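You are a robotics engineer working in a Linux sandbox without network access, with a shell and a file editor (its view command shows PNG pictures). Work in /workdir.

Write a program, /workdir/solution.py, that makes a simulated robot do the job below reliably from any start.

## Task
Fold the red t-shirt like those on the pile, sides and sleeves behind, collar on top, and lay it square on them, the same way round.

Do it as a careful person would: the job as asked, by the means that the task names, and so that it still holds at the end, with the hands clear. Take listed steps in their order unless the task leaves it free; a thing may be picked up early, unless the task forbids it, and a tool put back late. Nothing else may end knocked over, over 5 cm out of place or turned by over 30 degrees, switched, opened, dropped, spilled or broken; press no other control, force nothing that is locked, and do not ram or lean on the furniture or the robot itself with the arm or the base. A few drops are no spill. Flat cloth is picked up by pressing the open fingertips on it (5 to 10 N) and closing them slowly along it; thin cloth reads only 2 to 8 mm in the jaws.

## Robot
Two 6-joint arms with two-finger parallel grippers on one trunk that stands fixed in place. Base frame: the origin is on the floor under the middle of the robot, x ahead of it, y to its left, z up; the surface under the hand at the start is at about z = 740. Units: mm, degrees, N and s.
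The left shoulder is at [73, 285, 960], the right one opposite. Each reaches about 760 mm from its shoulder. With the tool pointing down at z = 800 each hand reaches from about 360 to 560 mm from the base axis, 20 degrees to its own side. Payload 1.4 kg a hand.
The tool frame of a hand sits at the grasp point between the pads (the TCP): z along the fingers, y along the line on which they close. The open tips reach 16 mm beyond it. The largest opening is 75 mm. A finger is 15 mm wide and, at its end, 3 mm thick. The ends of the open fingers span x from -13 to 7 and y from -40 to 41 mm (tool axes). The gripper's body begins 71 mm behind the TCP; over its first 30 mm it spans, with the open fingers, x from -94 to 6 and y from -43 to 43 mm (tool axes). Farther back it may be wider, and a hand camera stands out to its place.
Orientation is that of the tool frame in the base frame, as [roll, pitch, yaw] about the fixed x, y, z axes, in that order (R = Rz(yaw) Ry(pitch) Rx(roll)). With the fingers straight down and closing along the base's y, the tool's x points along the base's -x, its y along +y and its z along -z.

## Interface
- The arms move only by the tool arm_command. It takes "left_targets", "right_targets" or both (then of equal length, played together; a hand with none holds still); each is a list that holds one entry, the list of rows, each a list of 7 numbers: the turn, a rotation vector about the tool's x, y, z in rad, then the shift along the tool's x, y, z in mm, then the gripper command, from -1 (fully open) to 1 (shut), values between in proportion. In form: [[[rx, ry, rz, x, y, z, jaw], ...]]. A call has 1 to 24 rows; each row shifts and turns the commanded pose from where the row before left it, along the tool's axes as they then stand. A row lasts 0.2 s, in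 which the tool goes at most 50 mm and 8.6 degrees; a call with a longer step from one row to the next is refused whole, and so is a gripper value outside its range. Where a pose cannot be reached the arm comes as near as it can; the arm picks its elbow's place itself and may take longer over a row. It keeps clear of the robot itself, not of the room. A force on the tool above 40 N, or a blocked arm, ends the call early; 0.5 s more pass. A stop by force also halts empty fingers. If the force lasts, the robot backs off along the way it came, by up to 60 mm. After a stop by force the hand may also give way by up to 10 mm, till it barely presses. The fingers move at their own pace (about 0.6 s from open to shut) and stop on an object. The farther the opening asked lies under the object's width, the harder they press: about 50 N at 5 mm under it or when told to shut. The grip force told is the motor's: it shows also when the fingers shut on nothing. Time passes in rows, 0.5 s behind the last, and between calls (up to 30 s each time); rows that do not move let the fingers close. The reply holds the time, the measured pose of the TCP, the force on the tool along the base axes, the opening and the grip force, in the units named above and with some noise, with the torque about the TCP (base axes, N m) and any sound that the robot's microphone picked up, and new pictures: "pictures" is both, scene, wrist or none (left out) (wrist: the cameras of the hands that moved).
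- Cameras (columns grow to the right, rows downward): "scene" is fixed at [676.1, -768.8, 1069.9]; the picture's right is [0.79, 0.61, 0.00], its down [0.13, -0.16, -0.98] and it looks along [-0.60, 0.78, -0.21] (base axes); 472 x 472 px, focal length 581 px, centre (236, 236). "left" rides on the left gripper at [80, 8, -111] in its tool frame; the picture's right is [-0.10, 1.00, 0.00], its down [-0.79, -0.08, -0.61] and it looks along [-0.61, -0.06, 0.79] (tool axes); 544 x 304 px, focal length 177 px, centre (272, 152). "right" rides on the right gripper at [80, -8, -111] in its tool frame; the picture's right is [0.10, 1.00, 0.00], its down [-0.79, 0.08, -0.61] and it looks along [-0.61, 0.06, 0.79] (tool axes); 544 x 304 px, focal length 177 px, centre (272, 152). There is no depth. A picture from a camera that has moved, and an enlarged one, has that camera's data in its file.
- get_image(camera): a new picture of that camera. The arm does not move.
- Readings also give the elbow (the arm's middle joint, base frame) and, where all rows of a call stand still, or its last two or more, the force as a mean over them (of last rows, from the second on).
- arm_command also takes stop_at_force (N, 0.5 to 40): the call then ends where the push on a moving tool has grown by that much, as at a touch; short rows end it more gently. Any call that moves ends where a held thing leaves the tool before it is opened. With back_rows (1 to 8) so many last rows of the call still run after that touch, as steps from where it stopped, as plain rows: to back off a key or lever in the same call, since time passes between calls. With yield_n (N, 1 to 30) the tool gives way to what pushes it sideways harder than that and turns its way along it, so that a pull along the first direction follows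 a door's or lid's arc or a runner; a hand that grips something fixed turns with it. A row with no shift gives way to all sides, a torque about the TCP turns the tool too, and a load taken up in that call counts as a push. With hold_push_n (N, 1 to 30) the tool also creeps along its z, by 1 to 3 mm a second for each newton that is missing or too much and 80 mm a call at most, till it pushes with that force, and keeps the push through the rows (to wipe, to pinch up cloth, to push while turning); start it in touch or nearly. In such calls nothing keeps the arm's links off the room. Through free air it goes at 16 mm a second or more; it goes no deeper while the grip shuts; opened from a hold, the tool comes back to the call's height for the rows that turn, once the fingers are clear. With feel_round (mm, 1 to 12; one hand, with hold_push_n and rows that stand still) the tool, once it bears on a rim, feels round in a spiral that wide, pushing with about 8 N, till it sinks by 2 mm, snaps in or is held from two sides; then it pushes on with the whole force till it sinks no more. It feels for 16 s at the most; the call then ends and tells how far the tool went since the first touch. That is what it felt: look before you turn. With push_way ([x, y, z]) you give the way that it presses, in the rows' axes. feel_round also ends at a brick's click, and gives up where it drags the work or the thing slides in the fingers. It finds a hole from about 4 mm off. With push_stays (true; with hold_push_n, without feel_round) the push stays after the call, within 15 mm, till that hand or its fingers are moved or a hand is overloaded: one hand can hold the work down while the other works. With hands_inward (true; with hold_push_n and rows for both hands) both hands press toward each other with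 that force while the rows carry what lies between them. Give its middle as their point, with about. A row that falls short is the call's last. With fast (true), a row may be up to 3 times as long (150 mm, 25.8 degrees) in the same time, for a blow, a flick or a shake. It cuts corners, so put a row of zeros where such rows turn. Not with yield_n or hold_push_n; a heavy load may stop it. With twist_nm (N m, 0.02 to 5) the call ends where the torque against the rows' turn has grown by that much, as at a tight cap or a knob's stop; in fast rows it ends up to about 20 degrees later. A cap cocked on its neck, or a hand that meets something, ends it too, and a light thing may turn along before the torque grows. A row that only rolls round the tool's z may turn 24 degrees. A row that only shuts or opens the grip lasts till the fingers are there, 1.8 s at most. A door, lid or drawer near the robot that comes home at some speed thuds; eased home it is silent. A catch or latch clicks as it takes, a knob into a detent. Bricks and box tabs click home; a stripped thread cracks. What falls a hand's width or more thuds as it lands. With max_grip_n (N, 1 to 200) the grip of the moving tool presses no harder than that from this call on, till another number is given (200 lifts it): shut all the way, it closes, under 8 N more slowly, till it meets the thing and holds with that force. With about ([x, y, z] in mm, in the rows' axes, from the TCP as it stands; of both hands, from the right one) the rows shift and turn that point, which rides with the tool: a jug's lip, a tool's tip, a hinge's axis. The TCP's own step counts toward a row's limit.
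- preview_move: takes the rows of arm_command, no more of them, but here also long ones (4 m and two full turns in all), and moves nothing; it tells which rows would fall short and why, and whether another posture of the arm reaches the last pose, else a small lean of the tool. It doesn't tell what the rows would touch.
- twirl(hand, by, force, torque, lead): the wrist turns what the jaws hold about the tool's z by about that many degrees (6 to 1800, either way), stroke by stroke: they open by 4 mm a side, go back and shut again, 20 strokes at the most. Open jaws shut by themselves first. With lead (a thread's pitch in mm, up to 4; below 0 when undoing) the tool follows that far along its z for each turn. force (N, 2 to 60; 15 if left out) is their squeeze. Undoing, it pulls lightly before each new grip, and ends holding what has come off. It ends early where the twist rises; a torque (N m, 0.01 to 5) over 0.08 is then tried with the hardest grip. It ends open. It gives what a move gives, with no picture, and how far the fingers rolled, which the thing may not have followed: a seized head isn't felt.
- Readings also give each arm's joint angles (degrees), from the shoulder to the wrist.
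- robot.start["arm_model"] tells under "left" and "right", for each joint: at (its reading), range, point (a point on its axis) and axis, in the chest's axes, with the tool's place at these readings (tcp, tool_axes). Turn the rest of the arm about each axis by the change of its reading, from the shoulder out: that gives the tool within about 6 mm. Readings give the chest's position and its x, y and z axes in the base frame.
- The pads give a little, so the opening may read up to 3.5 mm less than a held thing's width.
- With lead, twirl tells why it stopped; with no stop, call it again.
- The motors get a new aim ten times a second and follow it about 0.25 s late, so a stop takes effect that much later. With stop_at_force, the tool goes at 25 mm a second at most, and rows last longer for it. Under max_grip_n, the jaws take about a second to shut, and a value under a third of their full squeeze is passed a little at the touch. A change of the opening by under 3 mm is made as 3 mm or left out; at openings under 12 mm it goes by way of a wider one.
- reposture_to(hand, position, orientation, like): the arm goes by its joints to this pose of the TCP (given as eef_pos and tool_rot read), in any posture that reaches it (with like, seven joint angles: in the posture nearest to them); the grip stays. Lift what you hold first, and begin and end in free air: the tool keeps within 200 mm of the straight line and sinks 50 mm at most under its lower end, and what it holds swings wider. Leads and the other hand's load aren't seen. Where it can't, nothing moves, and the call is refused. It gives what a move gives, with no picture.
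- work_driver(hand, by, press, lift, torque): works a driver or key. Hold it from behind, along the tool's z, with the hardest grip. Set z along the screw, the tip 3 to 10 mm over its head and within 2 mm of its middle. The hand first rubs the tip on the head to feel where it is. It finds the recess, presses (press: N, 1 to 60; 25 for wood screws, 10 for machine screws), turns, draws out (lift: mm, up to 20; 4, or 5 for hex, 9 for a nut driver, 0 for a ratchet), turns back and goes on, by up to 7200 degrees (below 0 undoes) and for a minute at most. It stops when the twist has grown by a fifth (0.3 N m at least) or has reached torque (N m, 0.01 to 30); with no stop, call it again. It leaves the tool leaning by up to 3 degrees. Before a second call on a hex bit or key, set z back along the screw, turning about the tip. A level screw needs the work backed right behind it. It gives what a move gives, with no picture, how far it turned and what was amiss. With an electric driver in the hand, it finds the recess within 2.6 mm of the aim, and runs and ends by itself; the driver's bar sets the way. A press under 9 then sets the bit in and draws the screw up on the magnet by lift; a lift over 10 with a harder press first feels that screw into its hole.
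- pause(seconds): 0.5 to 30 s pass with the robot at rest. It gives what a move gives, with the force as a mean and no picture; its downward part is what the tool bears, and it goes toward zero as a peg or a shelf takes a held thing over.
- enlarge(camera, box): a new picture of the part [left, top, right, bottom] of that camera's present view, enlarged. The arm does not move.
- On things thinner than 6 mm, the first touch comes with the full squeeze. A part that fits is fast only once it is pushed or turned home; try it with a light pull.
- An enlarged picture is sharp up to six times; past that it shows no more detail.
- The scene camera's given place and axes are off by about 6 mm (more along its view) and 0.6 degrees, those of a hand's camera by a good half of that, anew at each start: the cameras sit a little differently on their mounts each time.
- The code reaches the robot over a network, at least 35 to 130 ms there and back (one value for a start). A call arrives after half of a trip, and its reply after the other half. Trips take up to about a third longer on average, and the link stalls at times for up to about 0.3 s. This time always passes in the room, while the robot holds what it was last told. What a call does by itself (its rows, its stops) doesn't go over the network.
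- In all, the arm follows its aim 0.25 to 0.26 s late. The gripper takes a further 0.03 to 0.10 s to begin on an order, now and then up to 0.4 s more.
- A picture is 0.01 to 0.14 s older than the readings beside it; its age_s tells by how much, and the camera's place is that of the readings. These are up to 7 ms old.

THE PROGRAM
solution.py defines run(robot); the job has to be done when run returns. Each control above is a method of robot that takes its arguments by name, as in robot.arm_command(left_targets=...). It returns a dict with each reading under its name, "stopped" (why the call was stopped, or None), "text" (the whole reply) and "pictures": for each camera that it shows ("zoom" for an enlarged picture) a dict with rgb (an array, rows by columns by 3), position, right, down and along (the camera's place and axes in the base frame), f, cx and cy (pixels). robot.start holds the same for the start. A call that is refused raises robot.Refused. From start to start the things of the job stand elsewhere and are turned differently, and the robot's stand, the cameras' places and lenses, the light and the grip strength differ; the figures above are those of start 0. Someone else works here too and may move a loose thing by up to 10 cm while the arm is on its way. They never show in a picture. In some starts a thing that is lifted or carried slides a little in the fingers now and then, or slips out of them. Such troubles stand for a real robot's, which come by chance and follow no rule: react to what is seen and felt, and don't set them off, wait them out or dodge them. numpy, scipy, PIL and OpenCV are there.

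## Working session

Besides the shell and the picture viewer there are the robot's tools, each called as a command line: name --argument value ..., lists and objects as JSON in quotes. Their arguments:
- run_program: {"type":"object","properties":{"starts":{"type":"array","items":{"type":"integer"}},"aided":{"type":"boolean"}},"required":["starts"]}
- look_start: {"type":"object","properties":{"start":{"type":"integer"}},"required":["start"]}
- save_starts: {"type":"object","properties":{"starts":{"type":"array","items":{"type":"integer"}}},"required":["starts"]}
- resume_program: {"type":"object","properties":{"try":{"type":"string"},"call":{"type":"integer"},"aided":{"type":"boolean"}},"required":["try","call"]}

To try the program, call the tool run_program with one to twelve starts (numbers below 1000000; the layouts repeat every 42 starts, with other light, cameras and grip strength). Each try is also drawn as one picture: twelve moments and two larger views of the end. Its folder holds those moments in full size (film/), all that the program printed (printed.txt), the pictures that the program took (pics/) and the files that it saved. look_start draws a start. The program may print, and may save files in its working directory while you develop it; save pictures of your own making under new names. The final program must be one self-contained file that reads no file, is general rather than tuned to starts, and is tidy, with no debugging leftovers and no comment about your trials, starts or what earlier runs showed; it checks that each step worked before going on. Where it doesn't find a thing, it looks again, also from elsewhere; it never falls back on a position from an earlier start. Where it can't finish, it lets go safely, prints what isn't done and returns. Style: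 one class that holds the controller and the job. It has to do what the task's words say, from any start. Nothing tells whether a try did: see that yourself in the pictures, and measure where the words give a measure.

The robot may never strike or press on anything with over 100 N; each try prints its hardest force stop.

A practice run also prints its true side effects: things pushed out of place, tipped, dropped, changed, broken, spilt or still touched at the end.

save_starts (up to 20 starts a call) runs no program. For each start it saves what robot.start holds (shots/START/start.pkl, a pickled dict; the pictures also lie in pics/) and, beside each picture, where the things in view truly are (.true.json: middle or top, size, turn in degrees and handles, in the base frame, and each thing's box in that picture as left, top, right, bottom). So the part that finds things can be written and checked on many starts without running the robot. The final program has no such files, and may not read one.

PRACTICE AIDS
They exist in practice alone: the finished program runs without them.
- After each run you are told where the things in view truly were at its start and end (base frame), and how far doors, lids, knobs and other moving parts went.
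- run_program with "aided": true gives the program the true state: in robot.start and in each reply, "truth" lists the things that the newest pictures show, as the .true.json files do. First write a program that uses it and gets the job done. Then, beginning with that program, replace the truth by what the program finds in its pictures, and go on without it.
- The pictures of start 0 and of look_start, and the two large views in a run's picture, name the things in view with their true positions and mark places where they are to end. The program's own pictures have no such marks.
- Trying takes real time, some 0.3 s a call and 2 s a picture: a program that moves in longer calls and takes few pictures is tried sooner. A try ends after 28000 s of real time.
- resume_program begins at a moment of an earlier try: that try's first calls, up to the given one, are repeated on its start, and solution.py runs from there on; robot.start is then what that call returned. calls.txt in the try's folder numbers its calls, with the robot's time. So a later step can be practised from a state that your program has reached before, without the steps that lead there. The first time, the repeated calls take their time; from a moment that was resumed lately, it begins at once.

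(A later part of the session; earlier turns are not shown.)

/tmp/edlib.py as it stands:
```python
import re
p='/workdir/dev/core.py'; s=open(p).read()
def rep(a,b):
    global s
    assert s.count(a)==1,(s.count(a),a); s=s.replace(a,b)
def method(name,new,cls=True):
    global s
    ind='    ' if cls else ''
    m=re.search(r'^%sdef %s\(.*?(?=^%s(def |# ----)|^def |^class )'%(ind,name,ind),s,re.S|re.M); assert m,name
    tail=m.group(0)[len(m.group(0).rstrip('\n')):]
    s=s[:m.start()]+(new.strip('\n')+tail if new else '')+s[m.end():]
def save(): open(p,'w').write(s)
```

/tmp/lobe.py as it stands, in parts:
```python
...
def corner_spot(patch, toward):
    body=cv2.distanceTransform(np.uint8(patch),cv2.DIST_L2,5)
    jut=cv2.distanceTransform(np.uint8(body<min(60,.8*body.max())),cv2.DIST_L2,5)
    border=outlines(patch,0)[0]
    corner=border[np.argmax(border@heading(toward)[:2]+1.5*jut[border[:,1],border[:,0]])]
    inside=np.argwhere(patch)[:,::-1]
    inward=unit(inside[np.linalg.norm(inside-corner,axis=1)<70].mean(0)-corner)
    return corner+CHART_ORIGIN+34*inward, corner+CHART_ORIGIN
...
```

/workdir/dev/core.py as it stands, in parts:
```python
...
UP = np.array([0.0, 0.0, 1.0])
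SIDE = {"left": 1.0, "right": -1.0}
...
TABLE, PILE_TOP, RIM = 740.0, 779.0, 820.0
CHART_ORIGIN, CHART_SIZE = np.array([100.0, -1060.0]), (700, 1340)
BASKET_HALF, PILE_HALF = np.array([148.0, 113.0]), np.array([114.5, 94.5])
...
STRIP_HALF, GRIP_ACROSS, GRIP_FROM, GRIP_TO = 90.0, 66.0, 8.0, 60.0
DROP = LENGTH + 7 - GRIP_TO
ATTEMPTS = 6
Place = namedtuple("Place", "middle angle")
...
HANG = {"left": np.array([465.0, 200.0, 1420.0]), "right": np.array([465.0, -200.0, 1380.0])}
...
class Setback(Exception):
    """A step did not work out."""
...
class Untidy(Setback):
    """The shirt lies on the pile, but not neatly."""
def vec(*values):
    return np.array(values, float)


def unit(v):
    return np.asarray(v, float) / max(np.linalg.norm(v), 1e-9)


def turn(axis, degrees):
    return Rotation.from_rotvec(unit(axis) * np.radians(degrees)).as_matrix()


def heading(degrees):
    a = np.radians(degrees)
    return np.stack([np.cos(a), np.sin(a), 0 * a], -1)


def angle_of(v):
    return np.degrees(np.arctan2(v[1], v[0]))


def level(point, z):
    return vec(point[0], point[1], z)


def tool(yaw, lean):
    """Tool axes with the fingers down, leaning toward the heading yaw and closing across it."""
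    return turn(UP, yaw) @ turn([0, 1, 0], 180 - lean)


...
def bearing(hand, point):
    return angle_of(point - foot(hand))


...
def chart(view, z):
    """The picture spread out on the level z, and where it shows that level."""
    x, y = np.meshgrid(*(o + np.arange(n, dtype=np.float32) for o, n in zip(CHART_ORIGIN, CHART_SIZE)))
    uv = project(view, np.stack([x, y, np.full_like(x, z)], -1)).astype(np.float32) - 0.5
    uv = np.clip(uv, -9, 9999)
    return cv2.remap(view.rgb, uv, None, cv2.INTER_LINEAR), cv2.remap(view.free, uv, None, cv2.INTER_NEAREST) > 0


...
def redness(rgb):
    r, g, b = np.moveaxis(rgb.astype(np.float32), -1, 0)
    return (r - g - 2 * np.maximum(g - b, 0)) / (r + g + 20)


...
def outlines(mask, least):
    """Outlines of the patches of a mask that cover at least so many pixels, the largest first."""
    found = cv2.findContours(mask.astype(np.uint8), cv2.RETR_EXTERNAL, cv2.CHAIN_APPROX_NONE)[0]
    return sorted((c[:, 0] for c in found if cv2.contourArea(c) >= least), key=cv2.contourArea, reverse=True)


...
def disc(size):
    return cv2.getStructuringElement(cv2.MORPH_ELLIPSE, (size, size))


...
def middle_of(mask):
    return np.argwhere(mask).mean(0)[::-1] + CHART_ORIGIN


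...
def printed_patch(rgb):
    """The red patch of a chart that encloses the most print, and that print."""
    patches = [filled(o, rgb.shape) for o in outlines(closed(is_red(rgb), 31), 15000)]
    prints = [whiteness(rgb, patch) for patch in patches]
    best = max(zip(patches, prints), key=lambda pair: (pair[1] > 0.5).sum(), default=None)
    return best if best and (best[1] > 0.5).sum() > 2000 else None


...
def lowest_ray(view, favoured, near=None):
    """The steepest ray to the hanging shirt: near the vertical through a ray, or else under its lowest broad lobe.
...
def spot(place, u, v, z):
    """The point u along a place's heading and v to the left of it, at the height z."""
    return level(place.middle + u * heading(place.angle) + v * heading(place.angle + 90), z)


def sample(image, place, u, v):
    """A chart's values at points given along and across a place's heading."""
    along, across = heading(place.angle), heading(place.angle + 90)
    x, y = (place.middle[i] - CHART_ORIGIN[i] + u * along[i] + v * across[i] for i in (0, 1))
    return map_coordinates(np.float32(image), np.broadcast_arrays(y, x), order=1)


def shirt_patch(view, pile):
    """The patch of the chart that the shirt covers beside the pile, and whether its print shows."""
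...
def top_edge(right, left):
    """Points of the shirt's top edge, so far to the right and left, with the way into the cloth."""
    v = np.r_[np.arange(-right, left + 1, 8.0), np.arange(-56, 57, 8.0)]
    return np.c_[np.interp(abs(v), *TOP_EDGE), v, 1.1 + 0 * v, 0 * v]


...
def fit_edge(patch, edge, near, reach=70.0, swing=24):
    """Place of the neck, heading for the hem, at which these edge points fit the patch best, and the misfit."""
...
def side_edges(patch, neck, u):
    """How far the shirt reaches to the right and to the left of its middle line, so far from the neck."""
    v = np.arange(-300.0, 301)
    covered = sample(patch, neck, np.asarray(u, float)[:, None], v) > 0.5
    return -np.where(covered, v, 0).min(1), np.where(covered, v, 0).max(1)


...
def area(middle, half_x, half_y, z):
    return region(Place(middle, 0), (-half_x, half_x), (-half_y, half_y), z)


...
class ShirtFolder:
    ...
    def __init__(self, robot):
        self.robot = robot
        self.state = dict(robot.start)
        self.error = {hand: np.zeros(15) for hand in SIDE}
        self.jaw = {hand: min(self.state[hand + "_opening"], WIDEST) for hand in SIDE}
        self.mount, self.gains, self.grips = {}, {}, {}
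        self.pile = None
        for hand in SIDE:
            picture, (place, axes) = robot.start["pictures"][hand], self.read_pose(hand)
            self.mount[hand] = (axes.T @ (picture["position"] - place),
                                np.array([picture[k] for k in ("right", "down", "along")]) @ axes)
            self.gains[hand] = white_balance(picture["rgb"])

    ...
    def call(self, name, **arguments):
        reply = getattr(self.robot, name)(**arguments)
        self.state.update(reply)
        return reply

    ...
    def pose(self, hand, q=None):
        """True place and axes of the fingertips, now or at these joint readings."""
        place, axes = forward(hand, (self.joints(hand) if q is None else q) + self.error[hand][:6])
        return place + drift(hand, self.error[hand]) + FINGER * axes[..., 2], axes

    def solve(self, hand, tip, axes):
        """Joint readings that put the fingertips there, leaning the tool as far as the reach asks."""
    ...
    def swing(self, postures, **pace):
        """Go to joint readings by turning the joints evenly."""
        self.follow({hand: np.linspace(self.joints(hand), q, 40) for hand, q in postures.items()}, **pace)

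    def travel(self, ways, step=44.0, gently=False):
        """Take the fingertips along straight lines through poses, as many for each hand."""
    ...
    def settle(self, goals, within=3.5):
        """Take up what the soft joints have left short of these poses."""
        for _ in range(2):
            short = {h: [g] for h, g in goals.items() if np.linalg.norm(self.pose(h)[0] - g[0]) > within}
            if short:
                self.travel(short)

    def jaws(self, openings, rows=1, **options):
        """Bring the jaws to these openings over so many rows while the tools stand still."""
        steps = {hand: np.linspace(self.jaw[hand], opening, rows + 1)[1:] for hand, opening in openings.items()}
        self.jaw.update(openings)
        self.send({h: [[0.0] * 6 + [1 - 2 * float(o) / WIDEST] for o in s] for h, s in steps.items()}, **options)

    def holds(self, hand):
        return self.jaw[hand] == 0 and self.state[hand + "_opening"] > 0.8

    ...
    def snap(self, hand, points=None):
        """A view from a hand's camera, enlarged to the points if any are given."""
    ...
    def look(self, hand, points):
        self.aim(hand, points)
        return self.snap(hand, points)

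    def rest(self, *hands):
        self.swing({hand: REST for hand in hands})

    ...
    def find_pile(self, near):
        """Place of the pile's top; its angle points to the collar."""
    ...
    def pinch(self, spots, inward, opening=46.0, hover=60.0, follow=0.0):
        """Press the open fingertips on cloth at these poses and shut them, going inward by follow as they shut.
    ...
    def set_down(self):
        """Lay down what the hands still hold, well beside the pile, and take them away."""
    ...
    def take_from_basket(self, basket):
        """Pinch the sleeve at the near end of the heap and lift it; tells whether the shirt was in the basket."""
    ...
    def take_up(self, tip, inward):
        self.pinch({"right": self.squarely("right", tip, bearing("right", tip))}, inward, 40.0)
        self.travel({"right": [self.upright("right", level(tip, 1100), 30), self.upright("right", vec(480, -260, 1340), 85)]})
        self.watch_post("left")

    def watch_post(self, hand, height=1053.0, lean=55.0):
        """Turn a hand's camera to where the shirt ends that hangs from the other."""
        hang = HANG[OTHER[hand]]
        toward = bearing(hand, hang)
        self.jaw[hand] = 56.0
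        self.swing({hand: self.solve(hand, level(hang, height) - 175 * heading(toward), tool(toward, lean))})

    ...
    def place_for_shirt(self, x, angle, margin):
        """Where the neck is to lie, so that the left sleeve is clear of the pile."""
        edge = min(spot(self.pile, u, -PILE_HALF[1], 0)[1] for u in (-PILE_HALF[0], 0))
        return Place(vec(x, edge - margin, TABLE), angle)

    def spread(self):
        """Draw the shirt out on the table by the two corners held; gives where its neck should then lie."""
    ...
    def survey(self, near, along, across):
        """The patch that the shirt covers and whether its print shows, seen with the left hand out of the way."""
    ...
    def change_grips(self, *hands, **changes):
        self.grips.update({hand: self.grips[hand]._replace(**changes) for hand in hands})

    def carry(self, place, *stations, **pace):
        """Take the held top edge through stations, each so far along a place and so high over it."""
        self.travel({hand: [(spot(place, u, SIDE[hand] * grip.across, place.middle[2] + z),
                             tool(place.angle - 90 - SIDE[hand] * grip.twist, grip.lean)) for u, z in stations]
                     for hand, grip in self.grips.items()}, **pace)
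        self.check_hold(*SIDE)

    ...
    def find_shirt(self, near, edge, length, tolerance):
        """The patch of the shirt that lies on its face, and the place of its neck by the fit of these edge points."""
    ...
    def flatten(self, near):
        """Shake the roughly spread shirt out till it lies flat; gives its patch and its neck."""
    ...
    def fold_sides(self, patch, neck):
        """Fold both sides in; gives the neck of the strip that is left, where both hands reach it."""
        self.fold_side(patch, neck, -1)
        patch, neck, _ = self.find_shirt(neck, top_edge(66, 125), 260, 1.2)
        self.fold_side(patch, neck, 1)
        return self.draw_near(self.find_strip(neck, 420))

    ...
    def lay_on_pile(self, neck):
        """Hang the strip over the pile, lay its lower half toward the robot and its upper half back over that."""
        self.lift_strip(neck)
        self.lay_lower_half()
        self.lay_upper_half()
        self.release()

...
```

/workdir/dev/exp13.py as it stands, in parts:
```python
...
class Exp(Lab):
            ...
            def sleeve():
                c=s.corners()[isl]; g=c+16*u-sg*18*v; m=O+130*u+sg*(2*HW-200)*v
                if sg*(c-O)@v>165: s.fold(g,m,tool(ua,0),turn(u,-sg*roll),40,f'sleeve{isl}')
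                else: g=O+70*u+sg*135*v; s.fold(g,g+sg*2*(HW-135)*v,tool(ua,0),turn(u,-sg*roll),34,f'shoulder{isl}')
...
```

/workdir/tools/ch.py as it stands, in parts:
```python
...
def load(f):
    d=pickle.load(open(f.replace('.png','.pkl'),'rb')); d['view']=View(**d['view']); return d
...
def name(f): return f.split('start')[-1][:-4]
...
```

```bash
cd /workdir; for d in runs/027_start233 runs/027_start236 runs/027_start240; do echo == $d; cut -c1-260 $d/log.txt | head -60; done
```

```text
== runs/027_start233
0 cal PLAN 87.0 T47
68 cal off [1.1 4.5 0. ] [-2.5 -0.5  3.3] [-2.3  0.5 -1.2] [1.  0.9 0.9] [1.  0.9 0.9]
73 pile [345.1  -6.9 779. ] -2 [3, 4, -8] 0.2
117 heap press r [ 229. -784.  757.] slide [ 1. -2. -1.] r 513 t 3.3 2.9 52.1
134 hang caught ('l', 0, 29) ('r', 2, 9) span 398
155 first neck [0, 8] [ 281. -356.] 33.1 misfit 0.44 [[433, 110, 2], [161, 105, 22], [124, -203, 5], [114, 234, 4], [4, 2, 2]]
167 shake press l [61, 131, 24] slide [ 2. -1. -9.] r 551 t 4.6 2.9 51.2
176 shake press r [60, -134, 22] slide [  2.   0. -16.] r 371 t 8.9 6.1 5.2
178 shake grips [(11, 38), (25, -14)]
201 shaken neck [30, 8] [ 281. -359.] 13.8 misfit 2.08 [[387, 168, 2], [392, -149, 10], [105, -201, 11], [27, 219, 5], [5, -12, 2]]
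209 wipe press r [364, 0, 19] slide [ 61. -20. -11.] r 575 t 3.4 70.2 0.1
217 flat neck [19, -33] [ 309. -367.] 13.4 misfit 0.78 [[424, 168, 2], [423, -144, 12], [94, -207, 6], [73, 237, 6], [0, 4, 2]]
217 flat collar 0.15
226 sleeve press r [114, -194, 19] slide [  0.   8. -14.] r 466 t 3.0 3.2 52.6
228 sleeve edge 96.0 [115, -21, 28]
237 half neck [-1, -4] [ 310. -371.] 15.0 misfit 0.26 [[428, 159, 2], [379, -148, 10], [85, 31, 22], [80, 239, 5], [2, 6, 2]]
237 half edges [ 89  91  92  91  91  94 105   0] [151 200 243 220 162 161 159   0]
244 sleeve press r [120, 193, 19] slide [ -1. -11. -15.] r 348 t 3.1 3.8 52.1
247 sleeve edge 93.0 [117, 19, 33]
257 strip neck [-2, 10] [ 305. -362.] 14.0 misfit 0.13 [[380, 165, 2], [382, -146, 11], [86, 30, 12], [98, -58, 21], [2, 4, 2]]
257 strip edges [ 90  92  92  92  92  93 105 140] [ 86  84  85  83  83  84 125 153]
273 drag press r [41, 58, 20] slide [  4.   1. -15.] r 271 t 8.0 5.5 6.8
285 strip neck [-10, 1] [ 242. -341.] 8.2 misfit 0.13 [[368, 182, 2], [395, -123, 11], [84, 33, 12], [98, -50, 22], [3, 7, 2]]
285 strip edges [92 93 92 89 87 82  0  0] [ 86  86  86  89  91 107   0   0]
292 pile [347.3  -6.1 779. ] -2 [1, 4, -8] 0.2
307 lift press l [34, 60, 25] slide [ 7.  1. -7.] r 613 t 8.8 7.0 13.8
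316 lift press r [34, -69, 20] slide [  4.   3. -13.] r 249 t 8.9 7.8 5.7
318 lift grips [(23, 38), (25, -14)]
322 lift {'left': Grip(across=67.0, twist=25, lean=32), 'right': Grip(across=67.0, twist=25, lean=-14)}
326 lower HANG T25 [157, 23] [[25, 68, 401], [26, -71, 399]] [[86, 76, 48], [82, -34, 38], [56, 30, 365], [69, -13, 364], [-10, 11, 381]] [6.7, 4.3]
329 lower HANG L47 [149, 49] [[23, 68, 402], [25, -63, 399]] [[83, 54, 49], [67, -2, 40], [44, 29, 366], [53, -17, 367], [-14, 14, 380]] [6.7, 4.3]
333 lower HANG T62 [135, 69] [[26, 67, 397], [27, -67, 398]] [[100, 73, 50], [96, -42, 45], [60, 29, 367], [68, -18, 368], [-3, 13, 366]] [6.7, 4.3]
336 lower HANG T47 [135, 50] [[25, 67, 399], [25, -67, 401]] [[96, 71, 50], [87, -40, 44], [56, 28, 366], [64, -18, 366], [-7, 13, 370]] [6.7, 4.3]
339 lower LAND [[-146, 64, 194], [-146, -64, 193]] [[66, 71, 10], [67, -35, 12], [-118, 30, 142], [-104, -14, 136], [-183, 15, 170]] [6.4, 4.1]
362 end [[-55, 373, 181], [-29, -368, 185]] [[71, 68, 4], [67, -34, 7], [9, 27, 23], [25, 2, 9], [114, 29, 2]] [0.0, 30.2]
362 end outline [-110.  -92.] [132.  93.] mark [-20.   7.]
362 end box [[-97, 80, 25], [-100, -80, 19], [119, -54, 24], [116, 86, 16]] 825.0 [1, 4, -8]
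386 end [[-52, 375, 185], [-32, -364, 184]] [[71, 68, 4], [67, -34, 7], [9, 27, 23], [25, 2, 9], [114, 29, 2]] [0.0, 54.2]
386 end outline [-110.  -92.] [132.  93.] mark [-21.   7.]
386 end box [[-97, 80, 25], [-100, -80, 19], [119, -54, 24], [116, 86, 16]] 825.0 [1, 4, -8]
Beginning anew: test.
419 off press r [235, 271, 75] slide [ -3.  -1. -27.] r 457 t 4.5 2.0 51.4
437 hang caught ('l', 0, 18) ('r', 4, 63) span 434
457 hang caught ('l', 0, 22) ('r', 2, 28) span 406
479 first neck [131, -53] [ 425. -336.] 33.8 misfit 2.10 [[263, 157, 6], [19, 177, 13], [-73, -131, 17], [52, 48, 1], [20, -140, 7]]
Beginning anew: the shirt does not lie as it should.
508 regrip press r [265, 146, 18] slide [ 1. -1. -9.] r 554 t 4.4 2.3 51.9
526 hang caught ('l', 2, 28) ('r', 0, 17) span 458
time up
== runs/027_start236
0 cal PLAN 93.0 T47
66 cal off [0.7 2.5 0. ] [-0.1  0.3 -0.5] [-0.5 -0.8 -1.2] [1.  0.9 1. ] [0.9 0.9 1. ]
74 pile [362.5 -12.5 779. ] 2 [-1, 2, -8] -0.6
125 heap press r [ 231. -791.  758.] slide [ 4. -1. -5.] r 520 t 8.8 3.0 37.4
149 hang caught ('l', 0, 44) ('r', 2, 5) span 408
170 first neck [-3, -1] [ 284. -365.] 31.9 misfit 0.33 [[426, 138, 2], [161, 101, 20], [112, -205, 10], [100, 244, 6], [2, 4, 2]]
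184 shake press l [60, 130, 26] slide [  1.   0. -12.] r 563 t 6.4 2.8 46.7
188 shake press r [58, -133, 22] slide [  2.  -1. -16.] r 374 t 3.4 3.6 49.8
190 shake grips [(10, 38), (25, -14)]
213 shaken neck [-4, -4] [ 254. -393.] 17.7 misfit 1.27 [[423, 141, 2], [410, -151, 2], [75, -204, 8], [73, 230, 2], [1, 1, 2]]
221 wipe press r [364, 1, 15] slide [ 60. -22.  -8.] r 540 t 3.4 70.0 0.1
228 flat neck [44, -18] [ 304. -379.] 14.4 misfit 0.48 [[424, 149, 2], [414, -142, 2], [84, -218, 11], [75, 231, 4], [0, 5, 3]]
228 flat collar 0.11
236 sleeve press r [105, -195, 18] slide [  2.   8. -14.] r 463 t 3.0 3.4 50.7
238 sleeve edge 103.0 [105, -35, 30]
247 half neck [1, -1] [ 305. -380.] 16.0 misfit 0.22 [[427, 137, 2], [373, -166, 2], [88, 42, 23], [80, 230, 3], [0, 3, 4]]
247 half edges [ 96  97  96  97  99 103 138   0] [144 180 232 213 153 151 147   0]
254 sleeve press r [113, 193, 18] slide [ -1.  -9. -14.] r 330 t 3.0 3.6 50.1
257 sleeve edge 99.0 [111, 30, 30]
267 strip neck [2, 6] [ 305. -374.] 15.4 misfit 0.12 [[390, 153, 2], [373, -166, 8], [87, 40, 9], [85, 9, 45], [-1, 2, 3]]
267 strip edges [ 97  99  99 100  99 107 141 142] [ 90  90  90  88  88  88 110 137]
279 drag press r [42, 58, 23] slide [  6.  -0. -19.] r 270 t 8.7 3.6 46.6
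291 strip neck [-13, -11] [ 242. -353.] 10.8 misfit 0.12 [[383, 160, 2], [382, -154, 8], [88, 43, 10], [81, 16, 42], [1, 4, 2]]
291 strip edges [ 99 100  99  98  97  97 127 149] [97 97 95 93 94 93  0  0]
299 pile [359.7 -11.6 779. ] 3 [2, 1, -8] 0.5
316 lift press l [34, 65, 22] slide [ 8. -3. -6.] r 617 t 8.8 7.4 7.4
325 lift press r [35, -67, 21] slide [ -1.   1. -13.] r 254 t 8.7 7.8 9.0
327 lift grips [(25, 38), (25, -14)]
330 lift {'left': Grip(across=67.0, twist=25, lean=32), 'right': Grip(across=67.0, twist=25, lean=-14)}
334 lower HANG T25 [157, 24] [[25, 65, 399], [24, -69, 397]] [[101, 78, 50], [76, -4, 43], [51, 40, 372], [70, -12, 378], [-8, 3, 372]] [7.0, 4.4]
338 lower HANG L47 [141, 54] [[23, 70, 401], [25, -65, 400]] [[100, 41, 54], [58, 22, 50], [42, 39, 378], [57, -12, 396], [-5, 9, 372]] [4.8, 4.4]
341 lower HANG T62 [125, 72] [[26, 67, 398], [27, -67, 397]] [[115, 55, 61], [81, -2, 52], [52, 38, 383], [63, -14, 400], [10, 8, 360]] [4.8, 4.4]
344 lower HANG T47 [130, 53] [[25, 67, 401], [26, -66, 402]] [[112, 60, 62], [76, -3, 52], [51, 39, 383], [65, -13, 399], [1, 7, 365]] [4.8, 4.2]
347 lower LAND [[-143, 61, 192], [-145, -65, 194]] [[56, 104, 7], [54, -24, 15], [-116, 37, 163], [-101, -17, 169], [-176, 4, 162]] [4.4, 4.0]
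370 end [[-31, 382, 180], [-75, -350, 181]] [[56, 111, 0], [54, -24, 11], [58, 41, 10], [71, 4, 3], [129, -2, -18]] [0.0, 30.0]
370 end outline [-110.  -90.] [137. 114.] mark [-1.  7.]
370 end box [[-93, 119, 8], [-107, -76, 20], [120, -86, 24], [137, 93, -4]] 814.0 [2, 1, -8]
396 end [[-30, 381, 183], [-79, -350, 181]] [[56, 110, -1], [54, -24, 11], [58, 40, 10], [71, 4, 3], [129, -2, -18]] [0.0, 54.0]
396 end outline [-112.  -91.] [137. 110.] mark [-1.  5.]
396 end box [[-95, 114, 0], [-107, -76, 20], [120, -86, 23], [136, 94, -5]] 814.0 [2, 1, -8]
Beginning anew: test.
427 off press r [263, 272, 75] slide [ -2.  -1. -26.] r 470 t 4.7 0.0 38.6
436 off press r [257, 271, 73] slide [ -2.  -2. -24.] r 465 t 4.4 0.0 29.5
446 off press r [250, 273, 70] slide [ -1.   1. -22.] r 459 t 4.2 2.4 50.0
469 hang caught ('l', 0, 30) ('r', 4, 54) span 414
488 hang caught ('l', 0, 35) ('r', 4, 44) span 387
510 first neck [57, -20] [ 344. -349.] -4.0 misfit 2.42 [[162, 292, 10], [-15, 237, 10], [4, -56, 18], [4, 103, 15], [137, -91, 2]]
Beginning anew: the shirt does not lie as it should.
539 regrip press r [184, 286, 20] slide [  1.  -1. -15.] r 537 t 4.4 3.2 50.1
555 hang caught ('l', 2, 39) ('r', 0, 25) span 425
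time up
== runs/027_start240
0 cal PLAN 90.0 T62
69 cal off [0.7 6.3 0. ] [-1.3 -0.3  4.8] [ 1.  -0.7 -1.4] [1.  0.9 1. ] [1.  0.9 1. ]
75 pile [362.5 -33.9 779. ] 7 [1, 4, -8] 0.1
122 heap press r [ 236. -791.  758.] slide [ 4. -1. -5.] r 521 t 8.9 4.1 6.8
142 hang caught ('l', 0, 25) ('r', 2, 8) span 405
160 first neck [-2, -2] [ 285. -391.] 34.2 misfit 0.38 [[426, 120, 5], [136, 104, 13], [97, -202, 7], [101, 242, 4], [1, 4, 2]]
174 shake press l [61, 132, 24] slide [  4.  -1. -10.] r 583 t 5.9 3.1 52.5
178 shake press r [60, -131, 18] slide [  2.  -1. -13.] r 386 t 4.4 3.7 41.1
180 shake grips [(14, 38), (25, -14)]
204 shaken neck [-5, -1] [ 252. -421.] 17.6 misfit 0.71 [[424, 135, 2], [400, -166, 13], [89, -199, 3], [110, 217, 4], [0, -1, 2]]
213 wipe press r [364, 1, 19] slide [ 58. -23. -13.] r 538 t 3.4 69.7 0.1
221 flat neck [39, -15] [ 296. -405.] 14.0 misfit 0.32 [[430, 139, 2], [409, -164, 13], [91, -209, 3], [112, 217, 5], [1, -1, 2]]
221 flat collar 0.12
230 sleeve press r [106, -194, 20] slide [  1.   7. -15.] r 470 t 3.1 4.1 52.8
232 sleeve edge 103.0 [109, -30, 28]
242 half neck [1, -3] [ 298. -407.] 14.2 misfit 0.18 [[430, 140, 2], [372, -156, 13], [79, 25, 23], [112, 220, 5], [-2, 4, 2]]
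242 half edges [ 83  85  89  89  91  98 136   0] [146 187 215 212 154 153 151 145]
249 sleeve press r [123, 190, 16] slide [  0.  -9. -13.] r 329 t 3.0 6.6 5.7
252 sleeve edge 99.0 [120, 27, 31]
267 strip neck [-1, 10] [ 295. -397.] 12.3 misfit 0.14 [[386, 153, 2], [378, -150, 13], [81, 19, 15], [101, -53, 24], [1, 2, 2]]
267 strip edges [ 85  87  92  91  94 101 133 136] [ 85  85  86  87  88  90  95 130]
277 drag press r [38, 63, 20] slide [  8.  -1. -16.] r 260 t 4.5 3.6 53.5
286 strip neck [-19, 3] [ 230. -336.] -0.1 misfit 0.14 [[383, 166, 2], [390, -130, 13], [81, 23, 15], [97, -45, 22], [2, 3, 2]]
286 strip edges [85 88 90 89 90 88  0  0] [ 85  83  87  91  95 102   0   0]
295 pile [363.8 -33.4 779. ] 8 [-1, 4, -8] 0.9
309 lift press l [34, 63, 25] slide [ 9. -0. -9.] r 609 t 5.4 5.3 48.0
313 lift press r [34, -67, 19] slide [  6.   4. -13.] r 229 t 4.2 4.1 48.2
314 lift grips [(15, 38), (25, -14)]
318 lift {'left': Grip(across=67.0, twist=25, lean=32), 'right': Grip(across=67.0, twist=25, lean=-14)}
322 lower HANG T25 [158, 25] [[27, 66, 398], [26, -68, 401]] [[68, 52, 42], [80, -52, 34], [62, 25, 334], [69, -2, 348], [-4, 0, 378]] [5.1, 4.1]
326 lower HANG T47 [134, 53] [[25, 69, 400], [26, -67, 399]] [[75, 46, 49], [87, -48, 37], [64, 27, 341], [71, -1, 357], [-8, 3, 377]] [5.1, 4.1]
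328 lower HANG L47 [137, 62] [[23, 67, 399], [24, -67, 401]] [[64, 28, 47], [80, -32, 38], [50, 21, 341], [51, -8, 354], [-13, 1, 382]] [5.1, 4.1]
332 lower HANG T62 [124, 74] [[27, 66, 398], [26, -67, 398]] [[77, 43, 48], [97, -51, 43], [71, 25, 340], [73, -7, 359], [-5, 1, 371]] [4.9, 4.1]
335 lower LAND [[-142, 64, 196], [-142, -65, 193]] [[60, 45, 17], [69, -49, 31], [-105, 26, 126], [-101, -9, 136], [-179, 2, 180]] [4.9, 4.1]
355 end [[-6, 407, 181], [-106, -318, 179]] [[57, 42, 10], [68, -51, 9], [-12, 21, 22], [20, 2, 16], [98, -4, 9]] [0.0, 29.9]
355 end outline [-118. -102.] [121.  95.] mark [-30.  -3.]
355 end box [[-106, 67, 24], [-114, -74, 19], [106, -64, 25], [111, 77, 23]] 824.0 [-1, 4, -8]
382 end [[-1, 404, 183], [-102, -315, 181]] [[57, 42, 10], [68, -51, 9], [-12, 21, 22], [20, 2, 16], [98, -4, 9]] [0.0, 53.9]
382 end outline [-118. -102.] [120.  95.] mark [-30.  -4.]
382 end box [[-106, 67, 24], [-114, -74, 19], [106, -64, 25], [111, 77, 23]] 824.0 [-1, 4, -8]
Beginning anew: test.
415 off press r [223, 287, 70] slide [  0.  -2. -24.] r 467 t 4.3 2.4 53.0
435 hang caught ('l', 0, 24) ('r', 4, 13) span 424
454 hang caught ('l', 0, 18) ('r', 2, 23) span 347
478 first neck [136, -85] [ 446. -386.] 39.5 misfit 1.52 [[298, 170, 2], [114, 218, 2], [-11, -79, 17], [0, 131, 2], [81, -110, 2]]
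Beginning anew: the shirt does not lie as it should.
511 regrip press r [277, 167, 16] slide [ 0. -3. -9.] r 540 t 4.7 3.6 52.7
530 hang caught ('l', 2, 26) ('r', 0, 29) span 460
554 hang caught ('l', 2, 14) ('r', 0, 28) span 482
time up
```

```bash
cd /workdir; cat > /tmp/e1.py <<'EOF'
import sys; sys.path.insert(0,'/tmp')
import edlib; from edlib import rep,method,save
rep('STRIP_HALF, GRIP_ACROSS, GRIP_FROM, GRIP_TO = 90.0,','STRIP_HALF, GRIP_ACROSS, GRIP_FROM, GRIP_TO = 94.0,')
rep('HANG = {"left": np.array([465.0, 200.0, 1420.0]), "right": np.array([465.0, -200.0, 1380.0])}','HANG = np.array([465.0, -200.0, 1380.0])')
rep('OTHER = {"left": "right", "right": "left"}\n','')
method('tuck',''); method('change_to_sleeve','')
rep('''def crossing(eyes''','''def corner_spot(patch, toward):
    """Where to pinch the corner of a patch that juts out most toward this heading, and the way into the cloth."""
    body = cv2.distanceTransform(np.uint8(patch), cv2.DIST_L2, 5)
    jut = cv2.distanceTransform(np.uint8(body < min(60, 0.8 * body.max())), cv2.DIST_L2, 5)
    border, inside = outlines(patch, 0)[0], np.argwhere(patch)[:, ::-1]
    corner = border[np.argmax(border @ heading(toward)[:2] + 1.5 * jut[border[:, 1], border[:, 0]])]
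    inward = unit(level(inside[np.linalg.norm(inside - corner, axis=1) < 70].mean(0) - corner, 0))
    return level(corner + CHART_ORIGIN, TABLE + 6) + 34 * inward, inward


def collar_roughness(rgb, mark):
    """How sharply light and shade change between the print at mark and the collar; a turned-back collar shows so."""
    u, v = np.arange(62.0, 104)[:, None], np.arange(-75.0, 76)
    light = sample(np.log(cv2.GaussianBlur(rgb.sum(2, np.float32), (0, 0), 1.5) + 1), mark, u, v)
    red = sample(cv2.erode(np.uint8(redness(rgb) > 0.27), disc(7)), mark, u, v) > 0.99
    return np.percentile(abs(light[5:] - light[:-5]) * (red[5:] & red[:-5]), 97)


def crossing(eyes''')
method('take_from_table','''
    def take_from_table(self, toward):
        """Pinch the corner that juts out toward this heading and lift it; tells whether the shirt lay there."""
        try:
            patch, _ = self.survey(self.place_for_shirt(262, 20, 268), (-30, 420), (-230, 230))
        except Setback:
            return False
        self.take_up(*corner_spot(patch, toward))
        return True
''')
method('take_from_pile','''
    def take_from_pile(self):
        """Pinch the collar of the badly folded shirt and lift it off the pile."""
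        self.rest("left")
        self.take_up(spot(self.pile, self.collar, -25, PILE_TOP + 22), -heading(self.pile.angle))
''')
rep('''        self.watch_post("left")
        self.pinch({"right": (tip, axes)}, along''','''        self.watch()
        self.pinch({"right": (tip, axes)}, along''')
rep('''85)]})
        self.watch_post("left")
''','''85)]})
        self.watch()
''')
method('watch_post','''
    def watch(self, height=1053.0, lean=55.0):
        """Turn the left camera to where the shirt ends that hangs from the right hand."""
        toward = bearing("left", HANG)
        self.jaw["left"] = 56.0
        self.swing({"left": self.solve("left", level(HANG, height) - 175 * heading(toward), tool(toward, lean))})
''')
method('sight_low_tip','''
    def sight_low_tip(self, near=None):
        """The left camera's place and its ray to the low tip of the hanging shirt, once that is at rest.

        Hung up by its right sleeve, the shirt shows its hem to the right of the other sleeve.
        """
        last = np.zeros(3)
        for _ in range(7):
            view = self.snap("left")
            ray = lowest_ray(view, heading(angle_of(HANG - view.eye) - 90), near)
            if ray is None:
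                raise Setback("no shirt hangs from the hand")
            if np.linalg.norm(ray - last) < 0.015:
                break
            last = ray
            self.call("pause", seconds=0.5)
        return view.eye, unit(ray)
''')
method('catch_low_tip','''
    def catch_low_tip(self):
        """Let the shirt hang from the right hand and take its lowest corner with the left."""
        self.swing({"right": self.solve("right", HANG, tool(15, 90))}, gently=True)
        for _ in range(3):
            above = self.sight_low_tip()
            self.watch(1020.0, 85.0)
            tip = crossing(*zip(above, self.sight_low_tip(above[1])))
            if np.linalg.norm(tip - level(HANG, 980)) < 170:
                tip, axes = level(tip, max(tip[2], PILE_TOP + 130)), tool(bearing("left", tip), 90)
                self.travel({"left": [(tip + ahead * axes[:, 2] + up * UP, axes) for ahead, up in ((-95, -10), (-30, -20))]})
                self.travel({"left": [(tip + 22 * axes[:, 2] + 13 * UP, axes)]})
                self.jaws({"left": 0.0})
                if self.holds("left"):
                    return
            self.watch()
        raise Setback("the left hand does not catch the hanging shirt")
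''')
rep('end = spot(neck, 414, 106, 0) - span / 2 * heading(angle + 90)','end = spot(neck, 414, 106, 0) - (max(span, 415) - span / 2) * heading(angle + 90)')
rep('twist = min(25, neck.angle - 90','twist = min(17, neck.angle - 90')
rep('''    def find_shirt(self, near, edge, length, tolerance):''','''    def find_shirt(self, near, edge, length, tolerance, reach=70.0):''')
rep('neck, misfit = fit_edge(patch, edge, near)\n        if misfit > tolerance','neck, misfit = fit_edge(patch, edge, near, reach)\n        if misfit > tolerance')
rep('self.find_shirt(near, top_edge(110, 238), 220, 1.1)','self.find_shirt(near, top_edge(110, 238), 220, 1.1, 130.0)')
method('lay_lower_half','''
    def lay_lower_half(self):
        """Lay the hanging strip's hem on the pile and its lower half toward the robot; twisting keeps its sides shut."""
        self.change_grips("left", twist=35, lean=53)
        self.change_grips("right", twist=40, lean=-40)
        self.carry(self.pile, (13, DROP + 42), gently=True)
        self.call("pause", seconds=0.7)
        self.carry(self.pile, *[(u, DROP - z) for u, z in ((3, 4), (-52, 24), (-109, 62), (-148, 115), (-152, 165))], step=28)
''')
method('lay_upper_half','''
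    def lay_upper_half(self):
        self.change_grips("left", twist=25, lean=32)
        self.change_grips("right", twist=25, lean=-14)
        self.carry(self.pile, (-148, 168), (-67, 140), (1, 85), (32, 48), (28, 30), step=28)
''')
method('release','''
    def release(self):
        """Open the jaws and stroke the collar flat as they leave."""
        self.jaws({hand: 30.0 for hand in SIDE})
        ahead, poses = heading(self.pile.angle), {hand: self.pose(hand) for hand in SIDE}
        self.travel({hand: [(tip + u * ahead + z * UP, axes) for u, z in ((25, -3), (60, -13), (110, -15))]
                     + [(tip + 125 * ahead - 100 * axes[:, 2], axes)] for hand, (tip, axes) in poses.items()}, 25)
''')
save()
EOF
python3 /tmp/e1.py; sed -i 's/^        self.pile = None$/        self.pile, self.collar = None, 88.0/' dev/core.py
cat > /tmp/chk1.py <<'EOF'
import sys,glob; sys.path[:0]=['/workdir/dev','/workdir/tools']
from ch import *
np.set_printoptions(precision=1,suppress=True,linewidth=200)
for f in sorted(glob.glob('runs/02[347]_*/*_strip.pkl')):
    d=load(f); P=Place(*d['pile']); patch,_=shirt_patch(d['view'],P)
    T=d['things']['shirt']; near=Place(level(np.array(T['neck'])+d['off'],TABLE),d['N'][1]-4)
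    neck,m=fit_edge(patch,top_edge(66,66),near); u=np.arange(40,181,20); r,l=side_edges(patch,neck,u); mid=(l-r)/2
    sk=[np.degrees(np.polyfit(u[:k],mid[:k],1)[0]) for k in(4,6,8)]
    print(name(f),'%.2f'%m,'%.0f'%neck.angle,np.round(sk,1),(r+l).astype(int),((near.middle-neck.middle)@turn(UP,neck.angle))[:2].round())
EOF
python3 -W ignore /tmp/chk1.py
```

```text
169/25_strip 0.50 10 [5.6 5.3 5.9] [189 188 189 187 183 181 180 181] [ 2. 15.]
169/26_strip 0.64 10 [1.9 2.  2.1] [189 188 188 188 187 184 183 184] [ 5. 10.]
170/28_strip 0.14 17 [-2.7 -2.2 -2.1] [175 173 175 174 172 173 175 178] [4. 2.]
171/29_strip 0.15 30 [0.3 1.  1.4] [177 179 179 179 176 176 175 177] [0. 5.]
171/30_strip 0.21 2 [3.9 6.7 8.8] [174 177 180 178 178 179 182 184] [-1.  7.]
172/25_strip 0.14 18 [-2.4 -4.3 -4.3] [182 184 182 181 184 185 186 187] [0. 2.]
173/27_strip 0.38 5 [6.3 7.9 8.8] [193 190 186 185 184 184 186 189] [2. 5.]
173/28_strip 0.32 -3 [4.2 5.9 7.8] [194 196 191 192 194 194 195 197] [-0.  4.]
174/26_strip 0.12 21 [1.4 0.5 0.5] [178 173 175 174 176 177 178 179] [1. 3.]
174/27_strip 0.18 -2 [3.7 5.4 6.3] [166 169 173 176 180 183 185 190] [-1.  3.]
175/26_strip 0.12 17 [-2.7 -2.8 -2.2] [165 165 166 167 166 166 165 167] [3. 2.]
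176/27_strip 1.09 -37 [49.1 53.9 43.1] [185 187 196 255 230 194 175 152] [34. 44.]
176/28_strip 2.06 37 [0. 0. 0.] [0 0 0 0 0 0 0 0] [-42.  14.]
177/25_strip 0.16 18 [-0.1 -1.  -1.2] [170 171 167 169 170 172 174 176] [-0.  5.]
177/26_strip 0.15 3 [-3.3 -0.2  1.8] [172 170 163 168 171 174 177 179] [0. 6.]
178/25_strip 0.15 22 [-1.  -4.3 -5.3] [175 170 168 170 175 176 179 180] [1. 4.]
178/26_strip 0.33 0 [8.2 7.2 6.6] [174 174 172 173 177 181 185 188] [-3.  9.]
179/26_strip 0.54 11 [7.3 7.7 8.4] [179 181 180 179 179 179 182 180] [-1.  8.]
179/27_strip 0.77 -6 [-0.6  1.3  2.4] [178 178 177 177 178 177 178 175] [-3.  8.]
180/25_strip 0.13 18 [-7.4 -6.  -5.1] [177 178 181 182 183 182 182 183] [0. 4.]
182/36_strip 0.34 13 [-0.1  0.4  1.1] [166 169 170 170 169 168 170 172] [6. 5.]
182/37_strip 0.14 5 [-1.3  1.7  3.6] [176 171 168 170 171 171 173 175] [4. 2.]
183/36_strip 0.16 21 [-1.7 -0.8  0.3] [165 167 167 169 169 169 168 174] [4. 0.]
183/37_strip 0.19 2 [0.6 3.8 5.6] [167 163 165 169 171 174 178 181] [5. 4.]
184/34_strip 0.60 18 [-3.  -2.9 -2.6] [163 160 157 155 153 154 158 163] [3. 3.]
184/35_strip 0.29 -2 [1.7 2.3 3.1] [188 178 181 181 181 182 183 184] [ 1. 10.]
189/34_strip 0.10 23 [-0.6 -1.4 -0.2] [188 187 188 183 183 182 184 187] [1. 3.]
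189/35_strip 0.13 -3 [-2.1 -1.1  0.4] [184 182 186 187 185 185 185 187] [-3.  2.]
190/35_strip 0.72 20 [-5.7 -1.4  0.2] [154 152 148 164 169 176 181 189] [4. 4.]
190/36_strip 0.19 -9 [-3.4 -0.9 -0.6] [176 175 179 182 185 190 197 200] [-2.  5.]
198/39_strip 0.67 5 [4.4 4.8 5.8] [154 157 157 157 157 157 158 159] [2. 6.]
198/40_strip 0.15 5 [-0.9  0.9  3.1] [170 170 172 172 173 176 177 179] [0. 5.]
215/38_strip 1.19 15 [-10.2  -9.2  -8.5] [137 138 140 142 142 145 149 152] [15. 33.]
215/39_strip 0.69 -13 [14.5 16.2 17.7] [163 162 164 166 168 167 169 172] [-6. -5.]
218/34_strip 0.12 19 [ 0.9  0.2 -0.6] [170 170 170 170 173 174 177 177] [2. 2.]
218/35_strip 0.25 -6 [4.6 7.4 8.5] [170 171 173 174 176 177 179 182] [3. 3.]
219/35_strip 1.49 7 [6.2 4.9 5.7] [145 144 141 137 139 140 144 149] [ 6. -7.]
219/36_strip 0.16 15 [0.6 0.6 1.1] [188 185 179 176 178 179 180 182] [-1.  5.]
221/35_strip 0.10 14 [-0.   0.1  1. ] [176 177 179 176 175 174 176 176] [-2.  3.]
221/36_strip 0.14 -0 [3.2 4.4 5.3] [170 173 174 175 176 177 179 180] [-1.  4.]
233/27_strip 0.13 14 [-0.6 -0.7 -0.6] [177 176 178 177 175 175 174 175] [2. 4.]
233/28_strip 0.13 8 [-0.6  1.5  2.4] [179 179 178 178 176 178 177 178] [3. 7.]
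234/27_strip 0.16 15 [2.6 0.9 0.1] [190 191 188 185 183 182 183 186] [2. 4.]
234/28_strip 0.54 -8 [11.7 13.3 13.6] [194 195 196 195 195 198 200 202] [3. 6.]
235/32_strip 0.14 14 [-2.9 -2.9 -2.6] [174 176 176 176 176 174 174 172] [-1.  4.]
235/33_strip 0.13 5 [-2.3 -0.7 -0.3] [179 177 176 176 176 175 175 174] [3. 4.]
236/32_strip 0.12 15 [-1.3 -1.5 -1. ] [188 189 189 189 187 188 186 187] [-1.  2.]
236/33_strip 0.12 11 [-1.4 -0.9 -0.4] [197 197 194 194 192 191 190 191] [1. 4.]
237/27_strip 0.12 15 [1.  1.2 0.8] [189 188 187 185 183 181 179 178] [-2.  3.]
237/28_strip 0.14 15 [-0.7 -0.3  0.3] [202 199 198 194 191 189 188 186] [-1.  4.]
238/28_strip 0.14 16 [ 0.  -0.   0.3] [187 189 189 187 187 187 187 188] [2. 3.]
238/29_strip 0.15 8 [-0.4  0.9  1.4] [191 192 192 192 189 189 190 192] [4. 5.]
239/27_strip 0.17 14 [0.9 1.4 1. ] [179 180 180 181 181 182 185 187] [3. 4.]
239/28_strip 0.14 5 [-0.4  1.6  2.5] [182 183 180 184 184 187 190 192] [3. 6.]
240/28_strip 0.14 12 [-2.6 -1.1 -0.9] [171 172 177 178 178 178 180 182] [1. 2.]
240/29_strip 0.14 -0 [-0.9  1.3  1.9] [171 171 175 177 178 180 182 185] [2. 3.]
263/29_strip 0.13 13 [-3.3 -3.2 -2.8] [189 193 193 194 194 192 193 194] [-1.  4.]
263/30_strip 0.15 -3 [-1.   0.9  2.1] [189 191 192 193 193 194 195 194] [-2.  7.]
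268/29_strip 0.12 14 [1.  0.5 0.2] [188 188 187 186 185 182 182 182] [4. 3.]
268/30_strip 0.13 -0 [1.  1.9 2.2] [187 189 188 187 186 185 185 185] [2. 3.]
273/30_strip 0.13 13 [-0.3 -0.   0. ] [175 175 177 177 174 175 176 177] [-1.  4.]
273/31_strip 0.15 -6 [-1.6  0.9  2. ] [178 172 175 176 178 178 180 182] [-1.  4.]
```

```bash
cd /workdir; cat > /tmp/e2.py <<'EOF'
import sys; sys.path.insert(0,'/tmp')
import edlib; from edlib import rep,method,save
method('find_strip','''
    def find_strip(self, near, length):
        """Place of the folded strip's neck, midway between its sides and heading along them."""
        patch, _ = self.survey(near, (-30, length), (-130, 150))
        neck, misfit = fit_edge(patch, top_edge(66, 66), near)
        u = np.arange(40, 141, 20)
        right, left = side_edges(patch, neck, u)
        if misfit > 0.9 or not 145 < np.median(right + left) < 225 or max(right + left) > 250:
            raise Setback("the sides are not folded in properly")
        slope = np.polyfit(u, (left - right) / 2, 1)[0]
        slope -= np.clip(slope, -0.05, 0.05)
        return Place(spot(neck, 0, ((left - right) / 2 - slope * u)[:3].mean(), TABLE), neck.angle + np.degrees(slope))
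''')
method('inspect','''
    def stroke_collar(self):
        """Hold the folded shirt down with the left hand and stroke its collar end out with the right."""
        def poses(hand, v, axes, *stations):
            return [(spot(self.pile, u, v, PILE_TOP + z), axes) for u, z in stations]

        hold = poses("left", 40, tool(self.pile.angle - 90, 32), (-45, 120), (-45, 55), (-45, 14))
        wipe = poses("right", -5, tool(self.pile.angle, 0), (15, 120), (15, 55), (15, 18), (60, 14), (140, 10), (150, 110))
        self.jaw = {"left": 0.0, "right": 70.0}
        self.swing({"left": self.solve("left", *hold[0]), "right": self.solve("right", *wipe[0])})
        self.travel({"left": hold[1:2], "right": wipe[1:2]})
        self.settle({"left": hold[1], "right": wipe[1]})
        self.travel({"left": hold[2:], "right": wipe[2:3]}, 18)
        self.travel({"right": wipe[3:]}, 25)
        self.travel({"left": hold[:1]}, 25)

    def inspect(self):
        """What lies on the pile: its outline and the middle of its print, along and across it, and the collar's state."""
        self.rest("right")
        rgb = chart(self.look("left", area(self.pile.middle, 160, 150, PILE_TOP + 10)), PILE_TOP + 25)[0]
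        self.rest("left")
        found = printed_patch(rgb)
        if not found:
            raise Untidy("the print is not on top")
        mark = Place(level(middle_of(found[1] > 0.5), PILE_TOP), self.pile.angle)
        points = np.r_[outlines(found[0], 0)[0] + CHART_ORIGIN, [mark.middle[:2]]]
        points = (points - self.pile.middle[:2]) @ turn(UP, self.pile.angle)[:2, :2]
        self.collar = np.clip(points[-1, 0] + 118, 60, 105)
        return points[:-1], points[-1], collar_roughness(rgb, mark)
''')
method('check_packet','''
    def check_packet(self):
        """See that the shirt lies square on the pile with its collar flat; a turned-back collar is stroked out."""
        outline, mark, roughness = self.inspect()
        if roughness > 0.2:
            self.stroke_collar()
            outline, mark, roughness = self.inspect()
        if (abs(outline - [4, 0]).max(0) > PILE_HALF + [26, 22]).any() or (abs(mark - [-18, 0]) > [30, 18]).any():
            raise Untidy("the shirt does not lie square on the pile")
        if roughness > 0.22:
            raise Untidy("the collar does not lie flat")
''')
method('fold','''
    def fold(self, basket):
        """Fold the shirt onto the pile; when a step fails, take it up from where it lies and begin anew."""
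        in_basket, on_pile, headings, toward = True, False, cycle(CORNER_HEADINGS), None
        for attempt in range(ATTEMPTS):
            try:
                in_basket = in_basket and self.take_from_basket(basket)
                if not in_basket and not self.take_from_table(toward):
                    if not on_pile:
                        raise Setback("the shirt is not to be seen")
                    self.take_from_pile()
                self.catch_low_tip()
                in_basket = on_pile = False
                neck = self.fold_sides(*self.flatten(self.spread()))
                self.rest("right")
                self.pile, on_pile = self.find_pile(self.pile.middle), True
                self.lay_on_pile(neck)
                return self.check_packet()
            except Setback as setback:
                if attempt == ATTEMPTS - 1:
                    raise
                print(f"Beginning anew: {setback}.")
                toward = 120 if isinstance(setback, FaceUp) else None if on_pile else next(headings)
                self.set_down()
''')
rep('from itertools import product','from itertools import cycle, product')
rep('ATTEMPTS = 6\n','ATTEMPTS = 6\nCORNER_HEADINGS = (-110, -165, -110, 60)\n')
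save()
EOF
python3 /tmp/e2.py
cat > /tmp/chk2.py <<'EOF'
import sys,glob; sys.path[:0]=['/workdir/dev','/workdir/tools']
from ch import *
np.set_printoptions(precision=1,suppress=True,linewidth=200)
for r in sorted(glob.glob('runs/02[2347]_*')):
  fs=sorted(glob.glob(r+'/*_first.pkl'))
  for i,f in enumerate(fs):
    d=load(f); P=Place(*d['pile']); patch,up=shirt_patch(d['view'],P)
    if patch is None: continue
    edge=min(spot(P,u,-PILE_HALF[1],0)[1] for u in(-PILE_HALF[0],0)); n=Place(vec(297,min(edge-275,-392),TABLE),36); near=Place(spot(n,8,30,TABLE),33)
    a=[fit_edge(patch,top_edge(110,238),near,k) for k in(70,130)]
    T=d['things']['shirt']; tn=np.array(T['neck'])+d['off']
    if a[0][1]>.7 or abs(a[0][1]-a[1][1])>.03: print(name(f),up,*['%.2f err %.0f'%(m,np.linalg.norm((N.middle-tn)[:2])) for N,m in a])
EOF
python3 -W ignore /tmp/chk2.py
```

```text
160/21_first False 1.62 err 219 1.66 err 196
203/26_first False 2.59 err 75 1.93 err 111
233/54_first False 2.10 err 141 2.10 err 141
236/58_first False 2.42 err 165 2.36 err 157
239/53_first False 1.97 err 156 1.97 err 155
240/53_first False 1.52 err 137 1.52 err 137
268/62_first False 1.64 err 97 0.38 err 5
273/58_first False 2.09 err 222 2.07 err 218
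273/69_first False 2.52 err 345 2.52 err 345
274/21_first False 1.94 err 165 1.94 err 165
274/36_first False 1.45 err 185 1.45 err 185
274/58_first False 2.21 err 281 2.21 err 281
```

```bash
cd /workdir; python3 -W ignore /tmp/lobe.py; grep -hE "caught|Beginning|first neck|PLAN" runs/027_*/log.txt | cut -c1-100 | awk '/PLAN/{print "--"; n=0} /test/{n=1} n{print}' | head -90
```

```text
--
Beginning anew: test.
437 hang caught ('l', 0, 18) ('r', 4, 63) span 434
457 hang caught ('l', 0, 22) ('r', 2, 28) span 406
479 first neck [131, -53] [ 425. -336.] 33.8 misfit 2.10 [[263, 157, 6], [19, 177, 13], [-73, -131, 
Beginning anew: the shirt does not lie as it should.
526 hang caught ('l', 2, 28) ('r', 0, 17) span 458
--
Beginning anew: test.
453 hang caught ('l', 0, 31) ('r', 4, 15) span 380
477 hang caught ('l', 0, 26) ('r', 4, 24) span 335
Beginning anew: the right hand cannot reach [ 174. -339. 1056.].
--
Beginning anew: test.
408 hang caught ('l', 1, 38) ('r', 4, 32) span 408
429 hang caught ('l', 1, 27) ('r', 4, 33) span 377
Beginning anew: the right hand cannot reach [ 162. -375. 1058.].
489 hang caught ('l', 0, 42) ('r', 2, 6) span 458
507 hang caught ('l', 0, 33) ('r', 2, 28) span 383
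--
Beginning anew: test.
469 hang caught ('l', 0, 30) ('r', 4, 54) span 414
488 hang caught ('l', 0, 35) ('r', 4, 44) span 387
510 first neck [57, -20] [ 344. -349.] -4.0 misfit 2.42 [[162, 292, 10], [-15, 237, 10], [4, -56, 18
Beginning anew: the shirt does not lie as it should.
555 hang caught ('l', 2, 39) ('r', 0, 25) span 425
--
Beginning anew: test.
425 hang caught ('l', 0, 98) ('r', 4, 103) span 443
Beginning anew: stopped in row 7 (right hand): the held thing left the tool.
486 hang caught ('l', 2, 14) ('r', 3, 111) span 324
506 hang caught ('l', 2, 9) ('r', 3, 15) span 386
Beginning anew: the right hand cannot reach [ 170. -379. 1059.].
--
Beginning anew: test.
420 hang caught ('l', 1, 50) ('r', 4, 79) span 423
Beginning anew: stopped in row 3 (left hand): the arm was blocked.
478 hang caught ('l', 0, 20) ('r', 4, 36) span 413
496 hang caught ('l', 0, 15) ('r', 2, 39) span 443
518 first neck [1, -57] [ 318. -411.] 33.9 misfit 0.19 [[404, 155, 2], [113, 142, 14], [45, -142, 30
--
Beginning anew: test.
429 hang caught ('l', 0, 27) ('r', 4, 60) span 417
448 hang caught ('l', 0, 22) ('r', 4, 45) span 394
470 first neck [132, -22] [ 409. -310.] 32.8 misfit 1.97 [[233, 144, 5], [41, 146, 20], [-72, -139, 
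Beginning anew: the shirt does not lie as it should.
524 hang caught ('l', 2, 38) ('r', 0, 22) span 420
--
Beginning anew: test.
435 hang caught ('l', 0, 24) ('r', 4, 13) span 424
454 hang caught ('l', 0, 18) ('r', 2, 23) span 347
478 first neck [136, -85] [ 446. -386.] 39.5 misfit 1.52 [[298, 170, 2], [114, 218, 2], [-11, -79, 1
Beginning anew: the shirt does not lie as it should.
530 hang caught ('l', 2, 26) ('r', 0, 29) span 460
554 hang caught ('l', 2, 14) ('r', 0, 28) span 482
--
Beginning anew: test.
417 hang caught ('l', 0, 16) ('r', 4, 28) span 405
436 hang caught ('l', 0, 11) ('r', 2, 36) span 320
Beginning anew: the right hand cannot reach [ 173. -344. 1057.].
486 hang caught ('l', 4, 37) ('r', 1, 116) span 287
Beginning anew: stopped in row 2 (left hand): the arm was blocked.
--
Beginning anew: test.
424 hang caught ('l', 1, 18) ('r', 4, 40) span 394
Beginning anew: stopped in row 2 (left hand): the arm was blocked.
485 hang caught ('l', 0, 28) ('r', 2, 36) span 457
506 hang caught ('l', 0, 24) ('r', 2, 29) span 433
525 first neck [33, 2] [ 313. -380.] 24.5 misfit 1.64 [[355, 188, 10], [67, 113, 15], [67, -207, 18]
Beginning anew: the shirt does not lie as it should.
--
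Beginning anew: test.
422 hang caught ('l', 0, 3) ('r', 4, 58) span 442
439 hang caught ('l', 0, 9) ('r', 4, 50) span 401
459 first neck [114, -4] [ 383. -360.] 26.1 misfit 2.09 [[265, 139, 12], [25, 145, 2], [-21, -169, 1
Beginning anew: the shirt does not lie as it should.
505 hang caught ('l', 4, 22) ('r', 0, 5) span 433
523 hang caught ('l', 4, 17) ('r', 0, 13) span 367
542 first neck [54, -22] [ 343. -408.] 9.9 misfit 2.52 [[141, -126, 8], [-39, 20, 13], [102, 302, 57
Beginning anew: the shirt does not lie as it should.
--
```

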